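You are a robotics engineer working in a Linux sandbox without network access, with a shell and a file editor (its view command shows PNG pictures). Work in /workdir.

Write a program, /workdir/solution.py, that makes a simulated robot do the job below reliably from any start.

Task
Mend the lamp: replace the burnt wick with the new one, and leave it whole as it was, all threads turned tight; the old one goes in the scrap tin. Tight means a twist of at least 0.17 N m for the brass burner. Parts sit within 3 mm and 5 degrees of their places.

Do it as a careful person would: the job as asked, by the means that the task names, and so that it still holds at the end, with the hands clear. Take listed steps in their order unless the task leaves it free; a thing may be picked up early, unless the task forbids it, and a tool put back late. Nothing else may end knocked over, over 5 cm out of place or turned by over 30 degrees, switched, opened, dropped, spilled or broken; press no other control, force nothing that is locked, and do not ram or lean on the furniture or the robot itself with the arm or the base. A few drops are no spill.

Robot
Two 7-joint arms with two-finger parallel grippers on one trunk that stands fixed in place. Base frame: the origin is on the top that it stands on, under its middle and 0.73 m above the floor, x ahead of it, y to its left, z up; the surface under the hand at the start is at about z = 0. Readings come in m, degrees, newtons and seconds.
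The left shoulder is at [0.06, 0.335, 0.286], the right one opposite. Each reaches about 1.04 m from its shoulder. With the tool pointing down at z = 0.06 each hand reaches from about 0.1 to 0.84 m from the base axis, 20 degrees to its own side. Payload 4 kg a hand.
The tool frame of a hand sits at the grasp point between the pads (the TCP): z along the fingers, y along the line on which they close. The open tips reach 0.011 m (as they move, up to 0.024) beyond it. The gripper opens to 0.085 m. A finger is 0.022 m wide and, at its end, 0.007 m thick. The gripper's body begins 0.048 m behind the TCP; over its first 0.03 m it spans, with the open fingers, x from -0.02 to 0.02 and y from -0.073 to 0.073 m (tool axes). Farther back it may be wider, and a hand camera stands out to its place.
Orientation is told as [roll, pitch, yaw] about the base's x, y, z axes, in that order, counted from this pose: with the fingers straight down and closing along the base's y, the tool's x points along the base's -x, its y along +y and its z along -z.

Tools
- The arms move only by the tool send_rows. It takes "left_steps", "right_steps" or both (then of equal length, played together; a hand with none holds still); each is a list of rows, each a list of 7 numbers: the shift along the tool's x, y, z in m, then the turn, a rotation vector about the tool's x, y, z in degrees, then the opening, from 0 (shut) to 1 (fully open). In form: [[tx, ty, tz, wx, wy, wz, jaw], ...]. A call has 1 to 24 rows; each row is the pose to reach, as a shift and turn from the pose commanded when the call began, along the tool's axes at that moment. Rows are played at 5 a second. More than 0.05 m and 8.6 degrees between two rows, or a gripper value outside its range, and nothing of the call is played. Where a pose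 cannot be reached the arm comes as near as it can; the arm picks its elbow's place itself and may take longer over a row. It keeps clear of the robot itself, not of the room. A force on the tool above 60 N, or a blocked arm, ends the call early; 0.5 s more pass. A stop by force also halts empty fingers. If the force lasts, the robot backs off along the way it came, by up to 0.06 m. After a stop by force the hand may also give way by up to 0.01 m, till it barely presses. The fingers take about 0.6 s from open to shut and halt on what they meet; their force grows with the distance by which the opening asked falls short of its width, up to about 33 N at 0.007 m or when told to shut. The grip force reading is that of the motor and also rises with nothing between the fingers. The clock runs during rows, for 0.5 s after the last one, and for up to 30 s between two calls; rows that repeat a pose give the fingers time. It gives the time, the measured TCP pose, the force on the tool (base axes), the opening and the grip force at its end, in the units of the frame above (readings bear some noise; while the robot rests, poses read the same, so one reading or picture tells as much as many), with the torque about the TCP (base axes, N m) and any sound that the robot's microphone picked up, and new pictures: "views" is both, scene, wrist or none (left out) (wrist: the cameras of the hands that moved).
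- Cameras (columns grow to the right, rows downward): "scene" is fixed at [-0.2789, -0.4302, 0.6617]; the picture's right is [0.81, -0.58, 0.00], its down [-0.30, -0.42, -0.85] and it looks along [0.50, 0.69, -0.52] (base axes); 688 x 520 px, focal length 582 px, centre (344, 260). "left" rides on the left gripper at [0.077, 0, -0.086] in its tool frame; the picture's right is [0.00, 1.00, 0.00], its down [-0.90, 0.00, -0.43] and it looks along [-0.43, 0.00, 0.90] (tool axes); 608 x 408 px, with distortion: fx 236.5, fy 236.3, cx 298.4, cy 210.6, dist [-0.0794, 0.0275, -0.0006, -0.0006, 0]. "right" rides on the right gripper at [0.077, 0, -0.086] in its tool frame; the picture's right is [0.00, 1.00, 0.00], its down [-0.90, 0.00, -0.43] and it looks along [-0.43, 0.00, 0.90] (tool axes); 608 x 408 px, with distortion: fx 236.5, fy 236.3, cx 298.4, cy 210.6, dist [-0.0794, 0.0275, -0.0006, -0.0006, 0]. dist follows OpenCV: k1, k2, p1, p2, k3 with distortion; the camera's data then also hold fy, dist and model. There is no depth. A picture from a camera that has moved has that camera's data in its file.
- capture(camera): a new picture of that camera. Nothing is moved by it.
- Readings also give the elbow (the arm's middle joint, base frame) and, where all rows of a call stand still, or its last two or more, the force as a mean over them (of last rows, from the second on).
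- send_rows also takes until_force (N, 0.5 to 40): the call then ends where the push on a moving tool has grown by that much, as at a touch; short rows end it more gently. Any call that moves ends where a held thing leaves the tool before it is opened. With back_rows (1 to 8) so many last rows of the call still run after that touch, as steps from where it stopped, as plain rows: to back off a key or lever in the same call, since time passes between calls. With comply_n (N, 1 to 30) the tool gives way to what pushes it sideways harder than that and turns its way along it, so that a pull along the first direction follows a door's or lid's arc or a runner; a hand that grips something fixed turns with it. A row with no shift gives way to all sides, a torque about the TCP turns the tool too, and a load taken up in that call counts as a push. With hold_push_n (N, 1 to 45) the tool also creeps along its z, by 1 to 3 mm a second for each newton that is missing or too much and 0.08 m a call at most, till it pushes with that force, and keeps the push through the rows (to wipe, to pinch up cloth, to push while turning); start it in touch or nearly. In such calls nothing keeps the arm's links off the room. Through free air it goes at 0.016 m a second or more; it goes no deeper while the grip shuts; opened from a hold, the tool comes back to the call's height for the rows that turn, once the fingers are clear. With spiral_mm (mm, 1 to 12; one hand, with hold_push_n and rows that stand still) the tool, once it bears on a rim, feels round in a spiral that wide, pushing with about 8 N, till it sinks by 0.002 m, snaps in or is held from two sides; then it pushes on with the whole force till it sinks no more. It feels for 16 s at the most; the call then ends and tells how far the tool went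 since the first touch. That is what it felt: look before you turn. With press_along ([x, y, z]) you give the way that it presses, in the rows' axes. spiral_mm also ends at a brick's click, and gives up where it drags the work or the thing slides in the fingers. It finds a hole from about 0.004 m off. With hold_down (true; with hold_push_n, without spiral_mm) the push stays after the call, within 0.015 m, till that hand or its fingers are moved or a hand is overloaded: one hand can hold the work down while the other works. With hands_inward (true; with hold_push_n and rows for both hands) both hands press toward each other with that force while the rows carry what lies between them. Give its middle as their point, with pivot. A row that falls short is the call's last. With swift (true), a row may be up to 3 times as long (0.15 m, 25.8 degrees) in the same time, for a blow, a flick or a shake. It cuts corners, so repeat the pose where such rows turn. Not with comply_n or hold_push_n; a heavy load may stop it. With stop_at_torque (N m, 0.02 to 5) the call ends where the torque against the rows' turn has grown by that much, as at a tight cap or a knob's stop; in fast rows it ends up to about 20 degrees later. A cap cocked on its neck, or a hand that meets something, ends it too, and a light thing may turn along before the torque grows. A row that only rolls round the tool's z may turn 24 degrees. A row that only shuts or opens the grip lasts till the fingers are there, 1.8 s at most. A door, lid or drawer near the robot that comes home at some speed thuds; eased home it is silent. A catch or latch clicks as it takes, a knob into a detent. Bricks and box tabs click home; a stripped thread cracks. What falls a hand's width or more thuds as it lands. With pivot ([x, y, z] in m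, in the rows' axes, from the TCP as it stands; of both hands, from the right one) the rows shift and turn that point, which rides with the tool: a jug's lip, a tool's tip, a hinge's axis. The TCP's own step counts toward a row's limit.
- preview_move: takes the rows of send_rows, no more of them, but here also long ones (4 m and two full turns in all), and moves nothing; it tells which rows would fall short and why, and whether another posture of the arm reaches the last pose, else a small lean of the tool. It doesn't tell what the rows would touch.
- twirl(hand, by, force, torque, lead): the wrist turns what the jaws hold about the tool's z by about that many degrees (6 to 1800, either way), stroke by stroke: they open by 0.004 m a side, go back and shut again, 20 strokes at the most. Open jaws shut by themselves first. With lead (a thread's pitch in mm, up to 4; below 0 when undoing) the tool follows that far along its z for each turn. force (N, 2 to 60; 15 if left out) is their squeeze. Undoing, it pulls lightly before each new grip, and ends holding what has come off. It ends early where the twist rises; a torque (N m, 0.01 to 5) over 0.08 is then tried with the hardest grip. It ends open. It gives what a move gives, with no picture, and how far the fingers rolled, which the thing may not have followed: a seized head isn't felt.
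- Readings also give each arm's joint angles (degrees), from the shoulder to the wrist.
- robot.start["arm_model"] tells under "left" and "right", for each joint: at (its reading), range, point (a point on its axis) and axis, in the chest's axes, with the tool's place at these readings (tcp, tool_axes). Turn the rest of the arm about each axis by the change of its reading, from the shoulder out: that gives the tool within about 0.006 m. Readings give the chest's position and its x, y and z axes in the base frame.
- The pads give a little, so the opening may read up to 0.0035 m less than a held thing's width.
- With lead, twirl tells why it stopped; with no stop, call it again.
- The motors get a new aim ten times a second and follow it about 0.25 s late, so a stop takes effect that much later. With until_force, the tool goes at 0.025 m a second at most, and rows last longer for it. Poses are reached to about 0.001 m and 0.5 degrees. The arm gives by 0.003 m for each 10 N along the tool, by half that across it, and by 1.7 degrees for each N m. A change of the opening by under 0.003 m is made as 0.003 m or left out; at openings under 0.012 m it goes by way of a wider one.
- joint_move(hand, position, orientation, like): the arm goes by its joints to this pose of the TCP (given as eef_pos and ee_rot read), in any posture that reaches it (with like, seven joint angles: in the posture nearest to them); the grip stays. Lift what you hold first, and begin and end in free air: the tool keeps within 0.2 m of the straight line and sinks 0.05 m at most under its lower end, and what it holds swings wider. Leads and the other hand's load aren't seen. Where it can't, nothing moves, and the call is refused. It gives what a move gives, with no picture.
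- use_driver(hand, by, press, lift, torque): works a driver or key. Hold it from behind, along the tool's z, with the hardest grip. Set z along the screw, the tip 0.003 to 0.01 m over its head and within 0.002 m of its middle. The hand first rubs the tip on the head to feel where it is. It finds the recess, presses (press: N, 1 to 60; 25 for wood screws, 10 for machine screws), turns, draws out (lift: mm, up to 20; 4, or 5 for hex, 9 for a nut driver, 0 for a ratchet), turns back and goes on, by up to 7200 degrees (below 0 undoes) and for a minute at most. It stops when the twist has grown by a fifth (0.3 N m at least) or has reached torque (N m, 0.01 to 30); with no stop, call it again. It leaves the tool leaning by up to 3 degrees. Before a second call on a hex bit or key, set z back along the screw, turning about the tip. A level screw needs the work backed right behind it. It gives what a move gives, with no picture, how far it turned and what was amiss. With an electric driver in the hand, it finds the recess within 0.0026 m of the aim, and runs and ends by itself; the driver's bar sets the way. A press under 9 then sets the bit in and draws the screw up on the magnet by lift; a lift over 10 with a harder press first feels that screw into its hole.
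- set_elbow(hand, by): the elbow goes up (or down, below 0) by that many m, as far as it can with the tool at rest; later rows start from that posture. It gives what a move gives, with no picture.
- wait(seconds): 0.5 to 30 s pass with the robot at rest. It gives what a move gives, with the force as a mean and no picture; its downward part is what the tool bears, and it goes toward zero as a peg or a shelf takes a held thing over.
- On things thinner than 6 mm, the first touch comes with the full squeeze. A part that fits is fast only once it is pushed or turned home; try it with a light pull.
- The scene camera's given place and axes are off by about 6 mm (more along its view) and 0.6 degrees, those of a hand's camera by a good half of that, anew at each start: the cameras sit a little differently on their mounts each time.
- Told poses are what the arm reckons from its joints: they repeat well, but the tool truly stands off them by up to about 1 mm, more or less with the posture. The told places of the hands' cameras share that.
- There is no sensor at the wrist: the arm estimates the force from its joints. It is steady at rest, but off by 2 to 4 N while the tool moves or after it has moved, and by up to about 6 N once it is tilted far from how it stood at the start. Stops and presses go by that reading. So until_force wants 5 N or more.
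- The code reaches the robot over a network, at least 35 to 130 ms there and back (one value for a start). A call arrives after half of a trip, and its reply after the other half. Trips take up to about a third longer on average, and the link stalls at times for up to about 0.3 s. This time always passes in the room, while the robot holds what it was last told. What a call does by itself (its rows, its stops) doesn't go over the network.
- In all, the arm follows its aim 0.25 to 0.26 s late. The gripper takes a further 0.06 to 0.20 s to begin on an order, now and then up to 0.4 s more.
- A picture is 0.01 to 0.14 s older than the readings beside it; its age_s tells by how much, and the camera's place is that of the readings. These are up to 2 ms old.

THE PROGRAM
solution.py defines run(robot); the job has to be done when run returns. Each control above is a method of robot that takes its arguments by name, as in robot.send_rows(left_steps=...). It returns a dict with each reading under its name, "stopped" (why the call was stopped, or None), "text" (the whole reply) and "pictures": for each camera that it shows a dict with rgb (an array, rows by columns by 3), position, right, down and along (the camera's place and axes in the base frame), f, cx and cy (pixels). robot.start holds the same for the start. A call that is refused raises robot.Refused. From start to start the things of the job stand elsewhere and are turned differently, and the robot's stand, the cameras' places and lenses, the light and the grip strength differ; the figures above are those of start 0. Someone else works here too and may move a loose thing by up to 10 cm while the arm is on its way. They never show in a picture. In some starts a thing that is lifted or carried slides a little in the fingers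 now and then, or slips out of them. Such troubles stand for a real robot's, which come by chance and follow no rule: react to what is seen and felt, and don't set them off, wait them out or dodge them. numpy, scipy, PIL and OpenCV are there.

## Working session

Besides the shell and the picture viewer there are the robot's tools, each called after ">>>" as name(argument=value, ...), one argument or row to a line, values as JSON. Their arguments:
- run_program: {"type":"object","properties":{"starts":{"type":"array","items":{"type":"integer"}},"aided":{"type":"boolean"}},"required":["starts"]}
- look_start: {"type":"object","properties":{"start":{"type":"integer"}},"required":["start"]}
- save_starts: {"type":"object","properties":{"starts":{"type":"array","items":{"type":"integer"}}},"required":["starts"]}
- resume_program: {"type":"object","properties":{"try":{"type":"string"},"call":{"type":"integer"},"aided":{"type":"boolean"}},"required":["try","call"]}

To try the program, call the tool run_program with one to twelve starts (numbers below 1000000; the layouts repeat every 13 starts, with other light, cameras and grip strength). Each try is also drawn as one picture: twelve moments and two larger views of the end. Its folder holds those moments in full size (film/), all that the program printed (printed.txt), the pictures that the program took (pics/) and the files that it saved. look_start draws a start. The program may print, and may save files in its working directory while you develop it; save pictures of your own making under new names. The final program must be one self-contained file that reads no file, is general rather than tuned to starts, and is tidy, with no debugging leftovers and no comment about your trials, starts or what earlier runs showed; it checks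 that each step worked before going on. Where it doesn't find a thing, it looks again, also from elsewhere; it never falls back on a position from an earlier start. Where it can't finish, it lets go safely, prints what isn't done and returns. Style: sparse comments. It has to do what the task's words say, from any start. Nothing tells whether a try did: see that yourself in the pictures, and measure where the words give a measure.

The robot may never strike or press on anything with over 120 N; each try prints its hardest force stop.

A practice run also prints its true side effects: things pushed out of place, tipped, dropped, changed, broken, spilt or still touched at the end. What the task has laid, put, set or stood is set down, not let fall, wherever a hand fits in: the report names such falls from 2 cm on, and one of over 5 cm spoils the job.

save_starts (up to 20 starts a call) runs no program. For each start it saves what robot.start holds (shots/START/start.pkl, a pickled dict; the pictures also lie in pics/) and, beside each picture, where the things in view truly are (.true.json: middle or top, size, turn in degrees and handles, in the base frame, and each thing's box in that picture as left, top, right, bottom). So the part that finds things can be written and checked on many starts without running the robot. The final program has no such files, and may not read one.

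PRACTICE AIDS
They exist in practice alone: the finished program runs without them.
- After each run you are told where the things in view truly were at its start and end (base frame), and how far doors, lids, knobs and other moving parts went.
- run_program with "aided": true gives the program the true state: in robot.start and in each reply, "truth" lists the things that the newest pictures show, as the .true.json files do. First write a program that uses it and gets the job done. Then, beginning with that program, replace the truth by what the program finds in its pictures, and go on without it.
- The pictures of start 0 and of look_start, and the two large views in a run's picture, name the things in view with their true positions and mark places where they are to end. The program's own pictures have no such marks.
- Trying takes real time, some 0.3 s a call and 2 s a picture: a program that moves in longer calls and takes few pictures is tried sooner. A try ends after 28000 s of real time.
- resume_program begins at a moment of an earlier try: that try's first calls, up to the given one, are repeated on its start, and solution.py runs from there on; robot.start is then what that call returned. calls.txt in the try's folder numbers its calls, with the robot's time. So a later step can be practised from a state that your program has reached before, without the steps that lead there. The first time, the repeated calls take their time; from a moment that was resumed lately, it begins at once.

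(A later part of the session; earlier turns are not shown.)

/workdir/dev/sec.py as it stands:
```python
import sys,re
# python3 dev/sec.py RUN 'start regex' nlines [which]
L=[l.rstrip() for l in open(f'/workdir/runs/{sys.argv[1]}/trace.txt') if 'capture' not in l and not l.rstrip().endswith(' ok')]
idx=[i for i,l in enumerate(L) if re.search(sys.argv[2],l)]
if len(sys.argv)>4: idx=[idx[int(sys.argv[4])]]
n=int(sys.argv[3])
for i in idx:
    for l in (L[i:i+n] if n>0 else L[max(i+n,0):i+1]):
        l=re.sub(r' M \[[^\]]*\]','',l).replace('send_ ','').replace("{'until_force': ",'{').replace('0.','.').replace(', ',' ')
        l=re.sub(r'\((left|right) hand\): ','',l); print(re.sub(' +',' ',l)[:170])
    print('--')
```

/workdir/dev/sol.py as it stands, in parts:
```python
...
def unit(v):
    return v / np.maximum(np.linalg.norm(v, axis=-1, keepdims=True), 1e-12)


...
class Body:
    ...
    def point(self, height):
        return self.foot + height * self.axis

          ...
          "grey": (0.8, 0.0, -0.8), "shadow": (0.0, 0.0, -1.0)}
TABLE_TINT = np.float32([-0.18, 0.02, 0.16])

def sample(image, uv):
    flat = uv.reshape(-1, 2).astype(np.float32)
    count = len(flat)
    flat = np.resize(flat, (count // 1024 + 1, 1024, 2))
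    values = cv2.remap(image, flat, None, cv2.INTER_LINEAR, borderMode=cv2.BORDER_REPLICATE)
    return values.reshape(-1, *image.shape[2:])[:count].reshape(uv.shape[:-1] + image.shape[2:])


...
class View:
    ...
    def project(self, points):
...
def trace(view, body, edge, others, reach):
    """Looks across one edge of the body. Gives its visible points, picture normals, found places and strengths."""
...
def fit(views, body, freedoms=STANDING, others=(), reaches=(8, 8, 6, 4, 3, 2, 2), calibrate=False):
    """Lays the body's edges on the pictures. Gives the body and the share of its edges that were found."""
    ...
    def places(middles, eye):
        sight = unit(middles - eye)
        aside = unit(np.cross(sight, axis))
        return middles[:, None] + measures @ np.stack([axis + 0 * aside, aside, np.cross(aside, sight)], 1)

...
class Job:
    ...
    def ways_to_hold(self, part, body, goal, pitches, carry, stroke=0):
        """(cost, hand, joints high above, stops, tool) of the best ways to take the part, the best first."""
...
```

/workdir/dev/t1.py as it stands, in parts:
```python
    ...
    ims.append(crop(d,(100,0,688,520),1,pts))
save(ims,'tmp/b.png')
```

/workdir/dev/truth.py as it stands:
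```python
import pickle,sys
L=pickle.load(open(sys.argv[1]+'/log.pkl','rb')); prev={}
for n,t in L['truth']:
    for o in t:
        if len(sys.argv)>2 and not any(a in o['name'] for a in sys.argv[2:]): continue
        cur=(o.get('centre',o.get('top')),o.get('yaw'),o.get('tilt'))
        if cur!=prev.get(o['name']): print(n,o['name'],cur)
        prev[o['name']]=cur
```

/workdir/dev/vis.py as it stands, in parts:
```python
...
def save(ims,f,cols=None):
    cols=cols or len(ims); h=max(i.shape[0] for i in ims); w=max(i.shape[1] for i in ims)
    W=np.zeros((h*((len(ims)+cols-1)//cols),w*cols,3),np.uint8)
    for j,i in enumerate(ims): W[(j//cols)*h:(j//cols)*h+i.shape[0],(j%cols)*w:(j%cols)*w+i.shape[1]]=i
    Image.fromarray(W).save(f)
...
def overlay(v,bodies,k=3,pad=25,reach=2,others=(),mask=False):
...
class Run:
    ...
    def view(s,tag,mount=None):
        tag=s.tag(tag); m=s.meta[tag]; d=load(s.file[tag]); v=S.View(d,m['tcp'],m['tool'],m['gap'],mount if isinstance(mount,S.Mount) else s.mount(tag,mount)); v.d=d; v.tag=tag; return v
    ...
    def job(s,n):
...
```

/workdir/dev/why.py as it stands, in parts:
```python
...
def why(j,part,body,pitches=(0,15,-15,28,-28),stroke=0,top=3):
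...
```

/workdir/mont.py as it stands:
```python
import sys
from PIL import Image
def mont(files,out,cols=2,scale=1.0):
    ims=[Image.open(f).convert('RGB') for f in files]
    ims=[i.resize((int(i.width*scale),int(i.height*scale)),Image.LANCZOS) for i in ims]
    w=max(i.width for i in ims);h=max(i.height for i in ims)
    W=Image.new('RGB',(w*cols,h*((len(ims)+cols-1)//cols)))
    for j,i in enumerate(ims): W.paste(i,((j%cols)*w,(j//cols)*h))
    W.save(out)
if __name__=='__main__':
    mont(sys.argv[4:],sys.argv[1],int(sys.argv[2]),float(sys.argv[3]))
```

View /workdir/tmp/a.png

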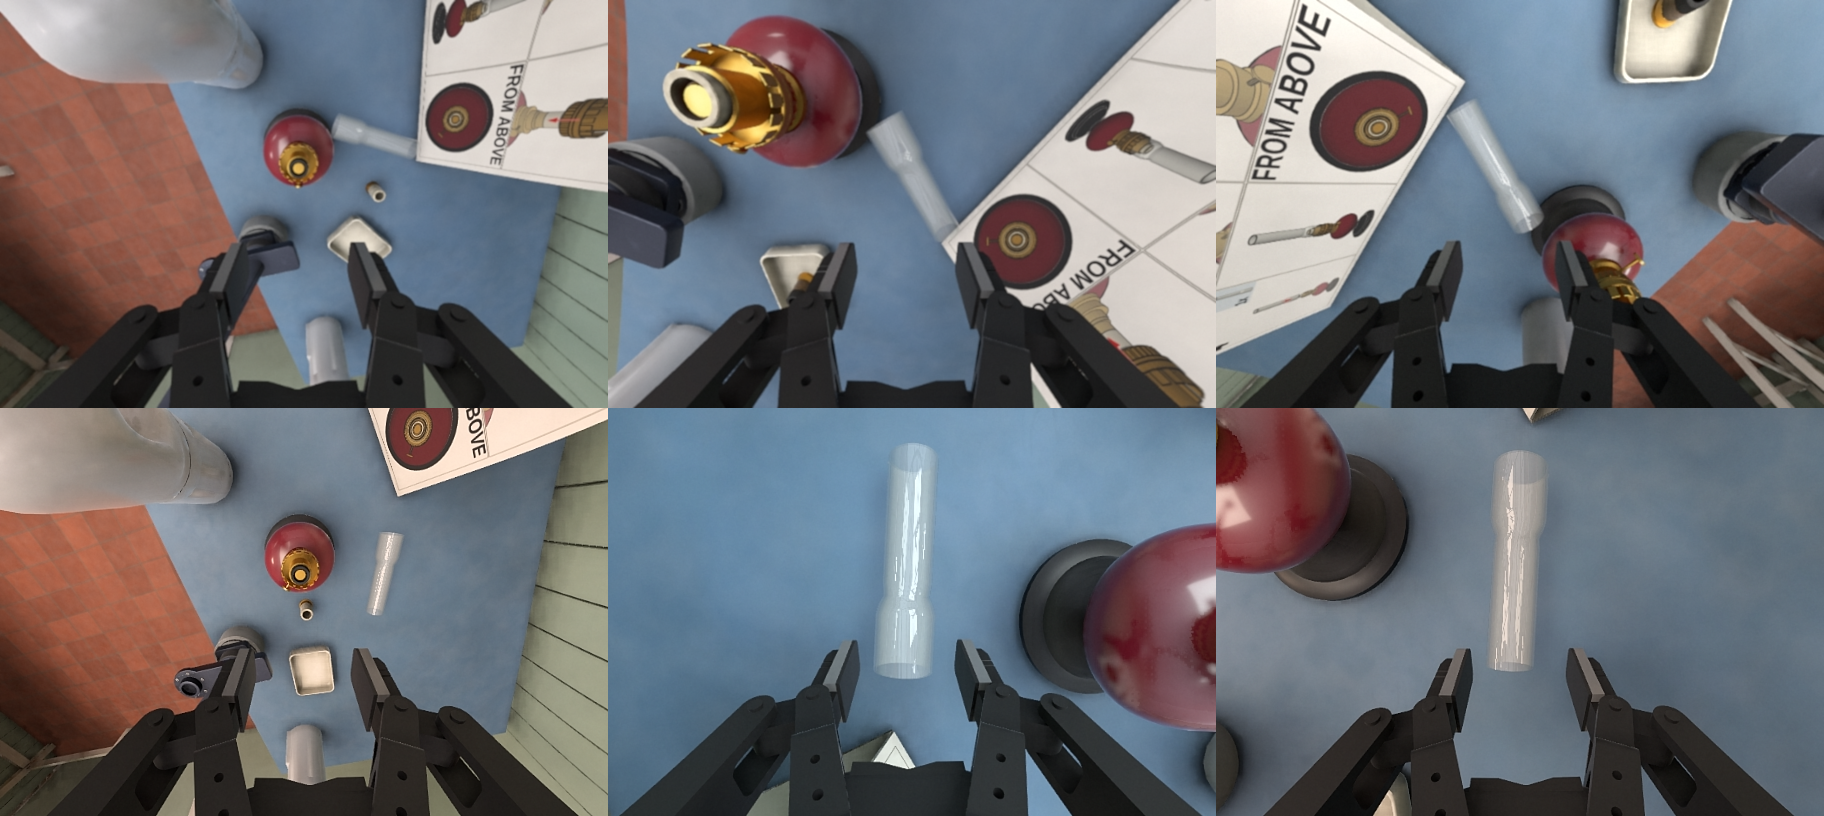

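```bash
cd /workdir && for s in 27 33 38; do echo $s; python3 dev/truth.py runs/021_start$s burner | awk '{print}' | grep -v ", 0)$" | head -6; grep Trouble runs/021_start$s/trace.txt; done; for s in 28 36; do echo $s; python3 dev/truth.py runs/021_start$s "new" chimney | grep -v ", 0)$" | head -6; grep -E "Trouble|lying|Stop" runs/021_start$s/trace.txt | tail -8| cut -c1-150; done; python3 dev/truth.py runs/021_start29 burnt old | grep -v ", 0)$" | head;  grep -E "Trouble|lying|Stop" runs/021_start29/trace.txt | tail -8| cut -c1-150
```

```text
27
271 brass burner ([0.262, 0.295, 0.21], -64.0, 1)
287 brass burner ([0.262, 0.296, 0.21], -64.0, 1)
!! Trouble the left hand fell short
33
!! Trouble laid down for the test
!! Trouble the chimney is not to be seen
38
!! Trouble laid down for the test
28
231 new wick ([0.18, -0.047, 0.013], -21.0, 93)
231 glass chimney ([0.241, 0.131, 0.02], 159.0, 92)
    find 8 tin@[0.135, -0.26, 0.013] ax[0.0, 1.0, 0.0] score 1.03  lying
    find 8 new wick@[0.132, -0.1082, 0.013] ax[0.966, 0.259, 0.0] score 0.34  lying
!! Trouble laid down for the test
    find 6 new wick@[0.1707, -0.063, 0.013] ax[0.5, 0.866, 0.0] score 0.66  lying
36
227 new wick ([0.171, -0.09, 0.013], -172.0, 93)
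    find 8 tin@[0.0405, -0.112, 0.013] ax[-0.259, -0.966, 0.0] score 0.98  lying
    find 8 new wick@[0.1719, -0.0885, 0.013] ax[-0.5, -0.866, 0.0] score 0.36  lying
!! Trouble the left hand fell short
    find 6 new wick@[0.1751, -0.1066, 0.013] ax[-0.5, 0.866, 0.0] score 0.65  lying
    find 8 tin@[0.14, -0.26, 0.013] ax[0.0, 1.0, 0.0] score 1.03  lying
    find 8 new wick@[0.1356, -0.0226, 0.013] ax[0.0, 1.0, 0.0] score 0.35  lying
!! Trouble the left hand fell short
!! Trouble no way to the tin
```

```bash
cd /workdir && python3 dev/sec.py 021_start29 'fell short' 45 0 | grep -v "joint\|n1 " | head -40; python3 - <<'E'
import sys; sys.path.insert(0,'dev')
from vis import *
ims=[]
for r,name in (('021_start28','new wick'),('021_start36','new wick'),('021_start29','wick')):
    R=Run(r)
    print([ (k,[o['name'] for o in t]) for k,t in R.L['truth']][-1])
    print([t for t in R.meta][-12:])
E
```

```text
!! Trouble the left hand fell short
> recover t=317
> place tin t=318
!! Trouble no way to the tin
> recover t=318
> place t=319
> finish t=319
> place t=319
 [186] 322s l n13 {6} [.3185 .1341 .0478] [.3 27.8 104.8] F [-.3 1.4 .2] gap .0227
> recover t=322
 [188] 325s l n8 [.3208 .133 .3604] [.5 27.7 104.9] F [-4.0 2.3 -.2] gap .0399
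--
(253, ['oil lamp base', 'new wick', 'glass chimney', 'brass burner', 'burnt wick', 'paraffin scrap', 'lamp leaflet'])
['203_left', '205_left', '208_left', '212_left', '231_right', '233_right', '237_right', '240_right', '243_right', '247_left', '250_left', '253_left']
(249, ['oil lamp base', 'new wick', 'glass chimney', 'brass burner', 'burnt wick', 'paraffin scrap'])
['202_left', '204_left', '207_left', '211_left', '227_left', '229_left', '233_left', '236_left', '239_left', '243_right', '246_right', '249_right']
(177, ['oil lamp base', 'new wick', 'glass chimney', 'brass burner', 'burnt wick', 'paraffin scrap', 'lamp leaflet'])
['134_right', '138_right', '143_right', '149_right', '156_left', '158_left', '161_left', '165_left', '167_left', '170_left', '173_left', '177_left']
```

```bash
cd /workdir && python3 dev/sec.py 021_start29 'fell short' -14 0; cat > dev/t25.py <<'E'
from why import *
for r,n in (('021_start28',999),('021_start36',999)):
    R=Run(r); j=R.job(n); b=j.scene.places[S.NEW_WICK]; print(r,b.foot,b.axis,{k.name:v.middle for k,v in j.scene.places.items()})
    why(j,S.NEW_WICK,b,top=2)
    w=j.ways_to_hold(S.NEW_WICK,b,None,(0,),False); print([(round(x[0],2),x[1].side) for x in w])
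    w=j.ways_to_hold(S.NEW_WICK,b,None,(0,),True); print([(round(x[0],2),x[1].side) for x in w])
E
python3 dev/t25.py
```

```text
> lamp_is_lifted old wick@[.1715 .2131 .1316] ax[.004 .003 1.0] t=301
 fit ['173_left'] lamp@[.1718 .2134 .0006] ax[-.001 .0 1.0] moved [-.1 -.2 .8] sup .86
 -> lamp_is_lifted False
 [174] 304s l n7 [.1724 .2137 .201] [.3 -13.9 105.0] F [-1.5 .1 -2.5] gap .0227
> place t=304
 [176] 305s l n2 [.172 .2141 .2233] [.3 -14.0 105.0] F [-2.3 .6 -.3] gap .0227
 fit ['177_left'] old wick@[.1718 .2137 .187] ax[.005 .001 1.0] moved [-.0 -.2 -.0] sup .67
 fit ['177_left'] old wick@[.1718 .2137 .1869] ax[.004 .002 1.0] moved [-.1 -.1 -.1] sup .69
 [178] 307s l n3 [.2082 .1941 .2225] [.3 -14.0 105.1] F [-3.7 -.2 -1.2] gap .0227
 [179] 308s l n3 [.2441 .1748 .2236] [.3 -14.0 105.0] F [-4.7 -1.1 .8] gap .0227
 [180] 309s l n3 [.2796 .1549 .2231] [-.1 -13.9 105.2] F [-3.8 .9 -1.4] gap .0227
 [181] 311s l n8 [.3149 .135 .0704] [-.1 -14.0 105.1] F [-2.3 -.5 -.9] gap .0227
 [182] 316s l n6 [.3164 .1345 .0708] [.2 27.8 104.8] F [-2.8 2.1 .5] gap .0227
 [183] 317s l n3 [.3166 .1346 .0706] [.2 27.7 104.8] F [-2.8 2.0 .4] gap .0227
!! Trouble the left hand fell short
--
021_start28 [ 0.171 -0.063  0.013] [0.5   0.866 0.   ] {'lamp': array([0.13 , 0.138, 0.081]), 'tin': array([ 0.135, -0.2  ,  0.013]), 'chimney': array([0.24 , 0.014, 0.075]), 'burner': array([ 0.285, -0.105,  0.023]), 'new wick': array([ 0.182, -0.043,  0.013])}
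left 20.56 (20.56) [-0. 20. 60.]
    high robot 0.177(rod7,ball4) things 0.161(ball22 ground) table 0.383 joint5 0.82 unseen2 0.109 elbow 0.70 q [-11.   9. -73.  97.  -9.  70.  62.]
    low robot 0.070(rod6,ball6) things -0.037(ball9) table 0.051 joint3 0.28 unseen2 0.202 elbow 0.60 q [ 34.  41. -31. 129.  20.   5.  44.]
left 20.56 (20.56) [   0.  -20. -120.]
    high robot 0.177(rod7,ball5) things 0.161(ball22 ground) table 0.383 joint5 0.82 unseen2 0.109 elbow 0.70 q [ -12.    9.  -73.   97.   -9.   70. -118.]
    low robot 0.070(rod6,ball7) things -0.037(ball9) table 0.051 joint3 0.28 unseen2 0.202 elbow 0.60 q [  34.   41.  -31.  129.   20.    5. -136.]
right 20.55 (20.55) [   0.  -20. -120.]
    high robot 0.085(rod8,ball19) things 0.148(ball22 ground) table 0.383 joint5 0.18 unseen0 0.139 elbow 0.67 q [102.  24.  59.  80. -15. 107.  16.]
    low robot 0.061(rod7,ball19) things -0.037(ball9) table 0.051 joint3 0.59 unseen1 0.163 elbow 0.55 q [ 94.  50.  45. 111. -37.  58.  33.]
right 20.55 (20.55) [   0.  -20. -120.]
    high robot 0.143(rod8,ball19) things 0.168(ball22 ground) table 0.383 joint5 0.22 unseen0 0.139 elbow 0.68 q [ 85.  19.  29.  79.  -8. 104.   4.]
    low robot 0.070(rod6,ball7) things -0.037(ball9) table 0.051 joint3 0.60 unseen1 0.221 elbow 0.59 q [ 80.  44.  22. 111. -20.  50.  15.]
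[]
[]
021_start36 [ 0.175 -0.107  0.013] [-0.5    0.866  0.   ] {'lamp': array([ 0.329, -0.057,  0.081]), 'tin': array([ 0.02 , -0.17 ,  0.013]), 'chimney': array([0.178, 0.015, 0.075]), 'burner': array([ 0.239, -0.194,  0.023]), 'new wick': array([ 0.164, -0.087,  0.013])}
left 15.92 (15.92) [  0.  20. 120.]
    high robot 0.107(rod8,ball15) things 0.162(ball22 ground) table 0.383 joint3 0.79 unseen2 0.124 elbow 0.71 q [ 25.   1. -58. 100.  10.  62. -26.]
    low robot 0.038(rod4,ball9) things -0.002(ball7) table 0.051 joint3 0.25 unseen1 0.232 elbow 0.62 q [  69.   38.  -18.  131.  109.   19. -129.]
left 15.92 (15.92) [  0.  20. 120.]
    high robot 0.107(rod8,ball15) things 0.169(ball22 ground) table 0.383 joint3 0.78 unseen2 0.124 elbow 0.71 q [ 56.   0. -27. 100.   9.  62. -25.]
    low robot 0.038(rod4,ball9) things -0.002(ball7) table 0.051 joint3 0.23 unseen1 0.126 elbow 0.61 q [103.  39.  29. 132.  60. -12. -84.]
right 15.92 (15.92) [  0.  20. 120.]
    high robot 0.101(rod8,ball16) things 0.168(ball22 ground) table 0.383 joint5 0.37 unseen1 0.165 elbow 0.70 q [ 112.    7.   33.   94.    9.   96. -140.]
    low robot 0.038(rod4,ball9) things -0.002(ball7) table 0.051 joint3 0.33 unseen1 0.135 elbow 0.61 q [ 101.   39.   26.  126.   -5.   33. -134.]
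right 15.92 (15.92) [  0.  20. 120.]
    high robot 0.107(rod8,ball15) things 0.176(ball22 ground) table 0.383 joint5 0.36 unseen2 0.164 elbow 0.70 q [  86.    7.    2.   93.   12.   97. -144.]
    low robot 0.038(rod4,ball9) things -0.002(ball7) table 0.051 joint6 0.31 unseen1 0.203 elbow 0.62 q [  86.   38.    5.  125.   17.   34. -157.]
[]
[]
```

```bash
cd /workdir && cat > dev/t26.py <<'E'
from vis import *
import time
np.set_printoptions(linewidth=200,suppress=True,precision=4)
def edges(v,b,oth=()):
    out=[]
    for e in b.shape.edges:
        P,n,fo,s=S.trace(v,b,e,oth,2); d=fo-np.sum(v.project(P)*n,-1); ok=(s>2.5)&(np.abs(d)<1)
        out.append(f'{len(P)}:{ok.mean() if len(P) else 0:.2f}({d[ok].mean() if ok.any() else 0:+.1f})')
    return ' '.join(out)
def flip(b): return S.Body(b.shape,b.top,-b.axis)
def lying(shape,c,ang,tilt=0): 
    a=np.array([np.cos(ang),np.sin(ang),0]); return S.Body(shape,np.array([c[0],c[1],shape.rest])-shape.height/2*a,a)
if __name__=='__main__':
  ims=[]
  for r,sh,c,ang,ns in (('021_start26',S.CHIMNEY,(.257,.146),-.56,(68,314,348)),('021_start31',S.CHIMNEY,(.315,.086),-1.85,(70,346,415)),('021_start28',S.NEW_WICK,(.18,-.047),1.2,(231,233,237,240)),('021_start36',S.NEW_WICK,(.171,-.09),1.7,(227,229,233))):
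    R=Run(r)
    for n in ns:
        v=R.view(n); b0=lying(sh,c,ang)
        for b in (b0,flip(b0)):
            t=time.time(); b,s=S.fit([v],b,S.LYING,reaches=(20,14,10,7,4,3,2,2))
            print(r,n,f'{s:.2f}',b.middle,b.axis,edges(v,b),f'{time.time()-t:.2f}s')
        ims.append(overlay(v,[S.fit([v],b0,S.LYING,reaches=(20,14,10,7,4,3,2,2))[0]],k=2 if sh is S.CHIMNEY else 5,pad=15))
  save(ims[:6],'tmp/a.png',6); save(ims[6:],'tmp/b.png',7)
E
python3 dev/t26.py; python3 mont.py tmp/c.png 1 1 tmp/a.png tmp/b.png
```

```text
021_start26 68 0.40 [0.2555 0.1468 0.0199] [ 0.8709 -0.4915 -0.0046] 48:0.27(-0.2) 48:0.50(-0.2) 48:0.46(+0.0) 24:0.25(-0.4) 24:0.50(+0.0) 0.03s
021_start26 68 0.34 [0.2574 0.1491 0.02  ] [-0.8982  0.4395  0.0073] 48:0.46(+0.1) 48:0.19(+0.6) 48:0.23(+0.3) 24:0.46(+0.1) 24:0.42(-0.0) 0.03s
021_start26 314 0.45 [0.2558 0.1451 0.0199] [ 0.8586 -0.5126 -0.0092] 48:0.27(+0.0) 48:0.48(-0.1) 48:0.52(+0.1) 24:0.21(-0.3) 24:0.88(-0.4) 0.03s
021_start26 314 0.40 [0.2542 0.1418 0.02  ] [-0.8606  0.5093 -0.0065] 48:0.52(-0.3) 48:0.48(-0.2) 48:0.12(+0.3) 24:0.42(-0.0) 24:0.50(-0.3) 0.03s
021_start26 348 0.43 [0.2579 0.1459 0.0199] [ 0.8365 -0.5474  0.0241] 48:0.38(-0.2) 48:0.15(-0.6) 48:0.62(+0.0) 24:0.33(-0.0) 24:0.79(-0.4) 0.03s
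021_start26 348 0.32 [0.2573 0.1441 0.02  ] [-0.8478  0.5302 -0.0105] 48:0.35(+0.1) 48:0.25(+0.3) 48:0.33(-0.1) 24:0.38(+0.1) 24:0.33(-0.1) 0.03s
021_start31 70 0.42 [0.3136 0.0881 0.02  ] [-0.3261 -0.9452 -0.0146] 48:0.50(-0.0) 48:0.29(+0.2) 48:0.46(-0.1) 24:0.50(-0.1) 24:0.50(+0.2) 0.03s
021_start31 70 0.42 [0.3126 0.089  0.0199] [ 0.3769  0.9261 -0.0167] 48:0.42(-0.3) 48:0.48(-0.0) 48:0.33(-0.1) 24:0.46(+0.1) 24:0.50(-0.1) 0.03s
021_start31 346 0.44 [0.3157 0.0864 0.02  ] [-0.3087 -0.951  -0.0186] 48:0.38(-0.1) 48:0.19(+0.3) 48:0.56(+0.0) 24:0.38(-0.6) 24:0.96(-0.1) 0.03s
021_start31 346 0.32 [0.3196 0.0852 0.0197] [ 0.3048  0.9523 -0.0141] 48:0.35(+0.2) 48:0.29(+0.2) 48:0.12(-0.3) 24:0.46(+0.1) 24:0.42(+0.2) 0.03s
021_start31 415 0.40 [0.3182 0.0847 0.0205] [-0.276  -0.9608 -0.0251] 48:0.27(+0.2) 48:0.23(+0.2) 48:0.56(+0.0) 24:0.12(-0.2) 24:0.92(-0.2) 0.03s
021_start31 415 0.33 [0.3137 0.0862 0.0209] [0.3383 0.9392 0.0582] 48:0.40(+0.2) 48:0.00(+0.0) 48:0.38(+0.4) 24:0.58(+0.1) 24:0.50(-0.0) 0.03s
021_start28 231 0.52 [ 0.1797 -0.0471  0.013 ] [0.423  0.9061 0.0041] 48:0.02(-0.1) 48:0.73(+0.2) 24:1.00(+0.2) 14:0.93(+0.3) 9:0.22(-0.7) 0.03s
021_start28 231 0.60 [ 0.1731 -0.0627  0.013 ] [-0.3178 -0.9482 -0.0012] 0:0.00(+0.0) 0:0.00(+0.0) 4:1.00(+0.1) 15:1.00(+0.2) 41:0.37(+0.0) 0.03s
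021_start28 233 0.00 [ 0.18  -0.047  0.013] [0.3624 0.932  0.    ] 0:0.00(+0.0) 0:0.00(+0.0) 0:0.00(+0.0) 0:0.00(+0.0) 0:0.00(+0.0) 0.01s
021_start28 233 0.00 [ 0.18  -0.047  0.013] [-0.3624 -0.932  -0.    ] 0:0.00(+0.0) 0:0.00(+0.0) 0:0.00(+0.0) 0:0.00(+0.0) 0:0.00(+0.0) 0.00s
021_start28 237 0.49 [ 0.1805 -0.0462  0.013 ] [ 0.4312  0.9022 -0.0021] 31:0.81(-0.1) 0:0.00(+0.0) 24:1.00(+0.1) 31:0.00(+0.0) 35:0.29(-0.2) 0.03s
021_start28 237 0.51 [ 0.1789 -0.0476  0.013 ] [-0.4963 -0.8682 -0.0012] 48:0.23(-0.5) 48:0.40(+0.0) 24:0.79(-0.0) 32:0.88(-0.1) 36:0.42(+0.0) 0.03s
021_start28 240 0.44 [ 0.1808 -0.0465  0.013 ] [ 0.4631  0.8863 -0.003 ] 31:0.77(+0.1) 25:0.00(+0.0) 24:1.00(+0.2) 31:0.26(+0.0) 35:0.34(+0.7) 0.03s
021_start28 240 0.52 [ 0.1807 -0.0466  0.013 ] [-0.4415 -0.8973  0.0013] 48:0.44(+0.0) 48:0.46(-0.0) 24:0.92(-0.0) 31:0.77(-0.1) 35:0.11(-0.2) 0.03s
021_start36 227 0.48 [ 0.1703 -0.0892  0.013 ] [-0.3533  0.9355  0.004 ] 31:0.65(-0.0) 5:0.00(+0.0) 24:0.96(+0.1) 31:0.06(-0.4) 35:0.40(+0.0) 0.03s
021_start36 227 0.42 [ 0.1703 -0.0878  0.013 ] [ 0.3624 -0.932  -0.0032] 48:0.02(-0.7) 48:0.46(-0.0) 24:0.79(+0.1) 31:0.42(+0.2) 35:0.60(-0.1) 0.03s
021_start36 229 0.45 [ 0.1703 -0.0892  0.013 ] [-0.3763  0.9265  0.0027] 31:0.58(-0.0) 0:0.00(+0.0) 24:0.96(+0.0) 31:0.00(+0.0) 35:0.26(+0.2) 0.03s
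021_start36 229 0.45 [ 0.1702 -0.0886  0.013 ] [ 0.4215 -0.9068  0.0092] 48:0.00(+0.0) 48:0.60(+0.4) 24:0.92(-0.0) 31:0.45(-0.1) 35:0.49(-0.1) 0.03s
021_start36 233 0.61 [ 0.1687 -0.0915  0.013 ] [-0.3873  0.9219 -0.0064] 48:0.15(+0.1) 48:0.71(+0.2) 24:0.88(+0.2) 31:0.94(-0.0) 35:0.69(+0.1) 0.03s
021_start36 233 0.50 [ 0.1703 -0.093   0.013 ] [ 0.3753 -0.9269 -0.0021] 31:0.16(+0.0) 0:0.00(+0.0) 24:1.00(+0.1) 31:0.45(+0.1) 39:0.46(-0.1) 0.03s
```

View /workdir/tmp/c.png

```text
read_image /workdir/tmp/c.png failed: ret.returncode=1, ret.stderr=b'convert: the picture is 21280x4080 pixels; each side may be at most 4096\n'
```

```bash
cd /workdir && cat > dev/t27.py <<'E'
from t26 import *
ims=[]
for r,sh,c,ang,ns in (('021_start31',S.CHIMNEY,(.315,.086),-1.85,(346,415)),('021_start26',S.CHIMNEY,(.257,.146),-.56,(314,)),('021_start28',S.NEW_WICK,(.18,-.047),1.2,(237,)),('021_start36',S.NEW_WICK,(.171,-.09),1.9,(227,233))):
    R=Run(r)
    for n in ns:
        v=R.view(n); b=S.fit([v],lying(sh,c,ang),S.LYING,reaches=(20,14,10,7,4,3,2,2))[0]
        im=overlay(v,[b],k=3 if sh is S.CHIMNEY else 7,pad=12); ims.append(im[:800,:500])
save(ims,'tmp/a.png',6)
E
python3 dev/t27.py
```

```text
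(no output)
```

View /workdir/tmp/a.png

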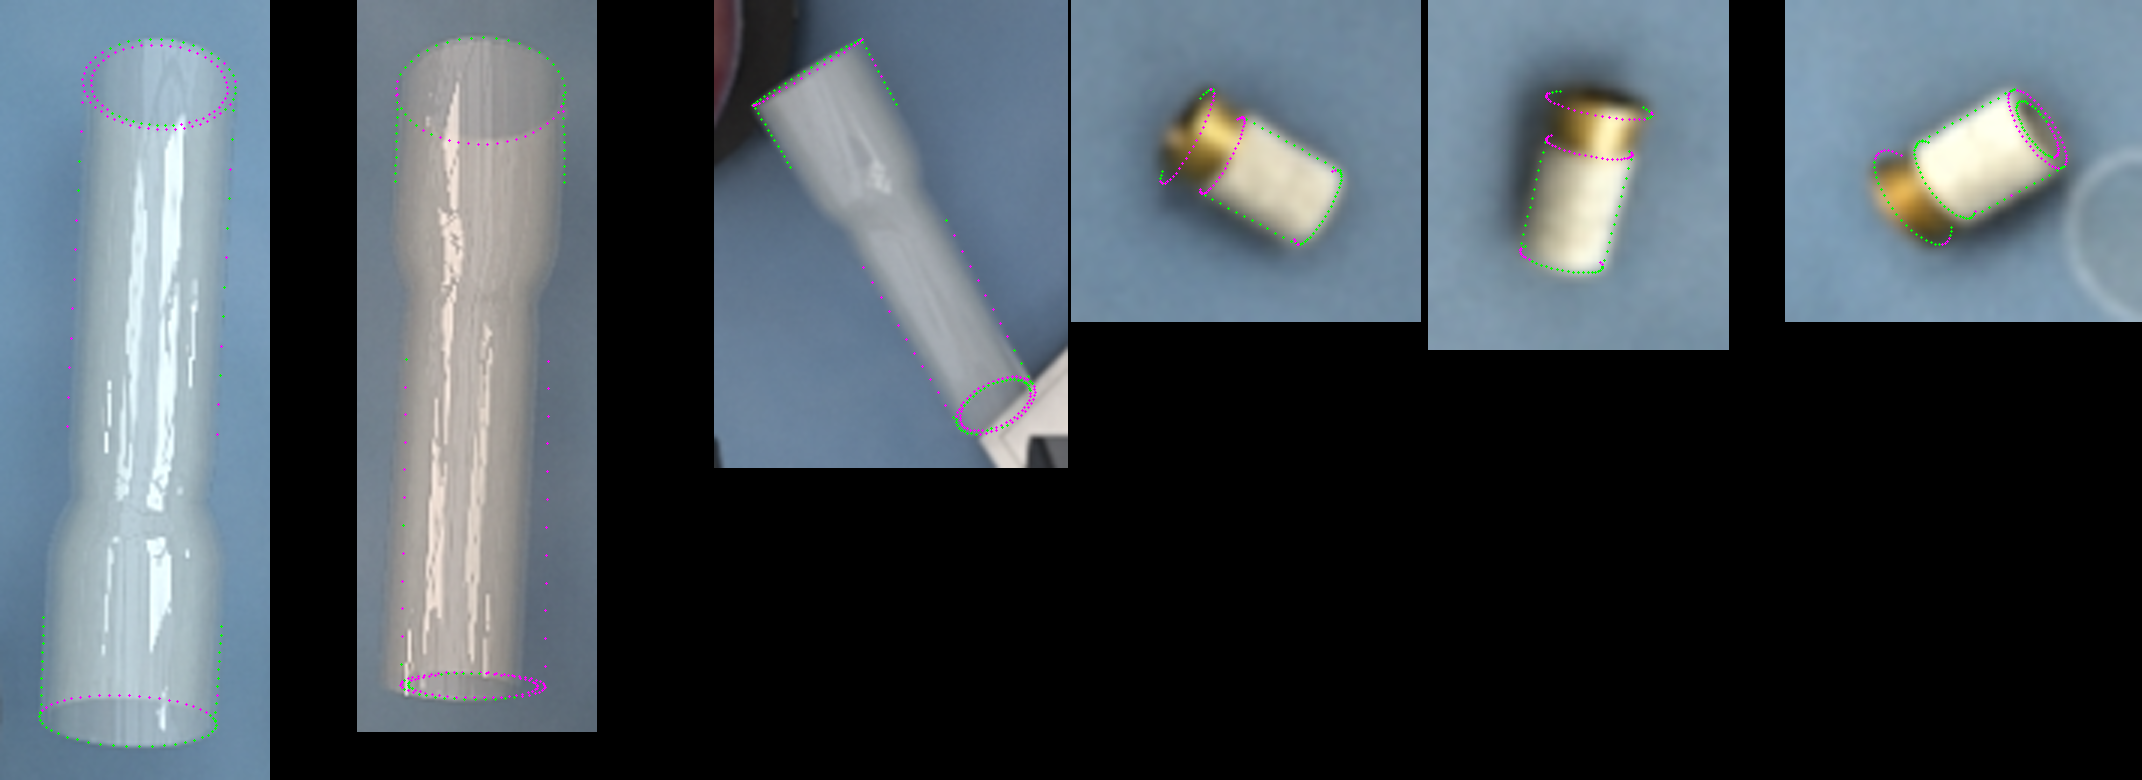

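```bash
cd /workdir && cat > dev/t28.py <<'E'
from t26 import *
for r,c,ang,n in (('021_start31',(.315,.086),-1.87,346),('021_start31',(.315,.086),-1.87,415),('021_start26',(.257,.146),-.56,314),('021_start26',(.257,.146),-.56,348)):
    R=Run(r); v=R.view(n); b=lying(S.CHIMNEY,c,ang)
    for z in (.012,.03,.04,.05,.065,.1,.135):
        p=b.point(z); side=S.unit(np.cross(b.axis,v.centre-p)); t=np.arange(-.028,.028,.00025)
        im=np.mean([S.sample(v.image,v.project(b.point(z+d)+t[:,None]*side)) for d in np.linspace(-.003,.003,7)],0)
        g=im@np.array([.8,0,-.8]); d=np.convolve(g,[1,0,0,0,-1],'same'); d[:3]=d[-3:]=0
        from scipy.signal import find_peaks
        L=find_peaks(d*(t<0),height=1)[0]; Rr=find_peaks(-d*(t>0),height=1)[0]
        print(n,z,'L',[(round(t[k]*1000,1),round(d[k],1)) for k in L if abs(t[k])>.011],'R',[(round(t[k]*1000,1),round(-d[k],1)) for k in Rr if abs(t[k])>.011], f'px/mm {np.linalg.norm(v.project(p+.001*side)-v.project(p)):.2f}')
E
python3 dev/t28.py | sed 's/np.float64//g; s/np.float32//g; s/[()]//g'
```

```text
346 0.012 L [-22.0, 4.1] R [19.3, 6.0] px/mm 1.37
346 0.03 L [-21.0, 4.6] R [19.5, 6.6] px/mm 1.39
346 0.04 L [-20.5, 4.7] R [19.5, 5.9] px/mm 1.40
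346 0.05 L [-17.2, 4.5] R [16.0, 5.4] px/mm 1.40
346 0.065 L [-16.7, 5.2] R [16.3, 6.6] px/mm 1.41
346 0.1 L [-16.2, 5.3] R [11.0, 1.9, 17.0, 6.8] px/mm 1.43
346 0.135 L [-16.2, 5.2, -14.5, 4.3] R [17.5, 6.5] px/mm 1.44
415 0.012 L [-23.0, 5.3] R [18.5, 6.1] px/mm 1.30
415 0.03 L [-22.7, 5.6, -16.0, 1.4] R [12.3, 1.6, 18.5, 6.9] px/mm 1.31
415 0.04 L [-22.2, 4.8] R [12.8, 1.1, 18.3, 6.2] px/mm 1.32
415 0.05 L [-19.0, 3.9, -18.5, 3.9, -17.2, 4.1, -12.5, 1.2] R [14.3, 4.7, 16.0, 4.4] px/mm 1.32
415 0.065 L [-17.5, 5.7] R [14.8, 5.9] px/mm 1.33
415 0.1 L [-16.7, 5.4, -14.7, 4.6] R [11.8, 1.7, 16.5, 6.4] px/mm 1.35
415 0.135 L [-15.5, 5.3, -14.5, 5.4] R [16.8, 6.8] px/mm 1.36
314 0.012 L [-16.0, 3.3] R [20.5, 1.8] px/mm 0.98
314 0.03 L [-16.7, 3.8] R [21.8, 3.3] px/mm 0.95
314 0.04 L [-16.2, 3.6] R [21.8, 3.9] px/mm 0.94
314 0.05 L [-14.5, 3.7] R [19.8, 3.5] px/mm 0.93
314 0.065 L [-13.5, 3.9] R [17.5, 4.3, 18.0, 4.3] px/mm 0.91
314 0.1 L [-15.0, 4.5] R [17.8, 4.9] px/mm 0.86
314 0.135 L [-17.2, 3.8] R [16.3, 4.0] px/mm 0.82
348 0.012 L [-20.7, 4.0] R [16.5, 1.2] px/mm 0.83
348 0.03 L [-21.2, 4.1] R [17.3, 3.3] px/mm 0.85
348 0.04 L [-21.5, 4.3] R [16.5, 3.6] px/mm 0.86
348 0.05 L [-18.5, 3.7] R [13.8, 3.8] px/mm 0.87
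348 0.065 L [-17.7, 4.9, -17.2, 4.9] R [13.5, 4.5] px/mm 0.89
348 0.1 L [-18.0, 5.4] R [13.3, 4.9] px/mm 0.93
348 0.135 L [-18.7, 5.4] R [13.8, 5.0] px/mm 0.98
```

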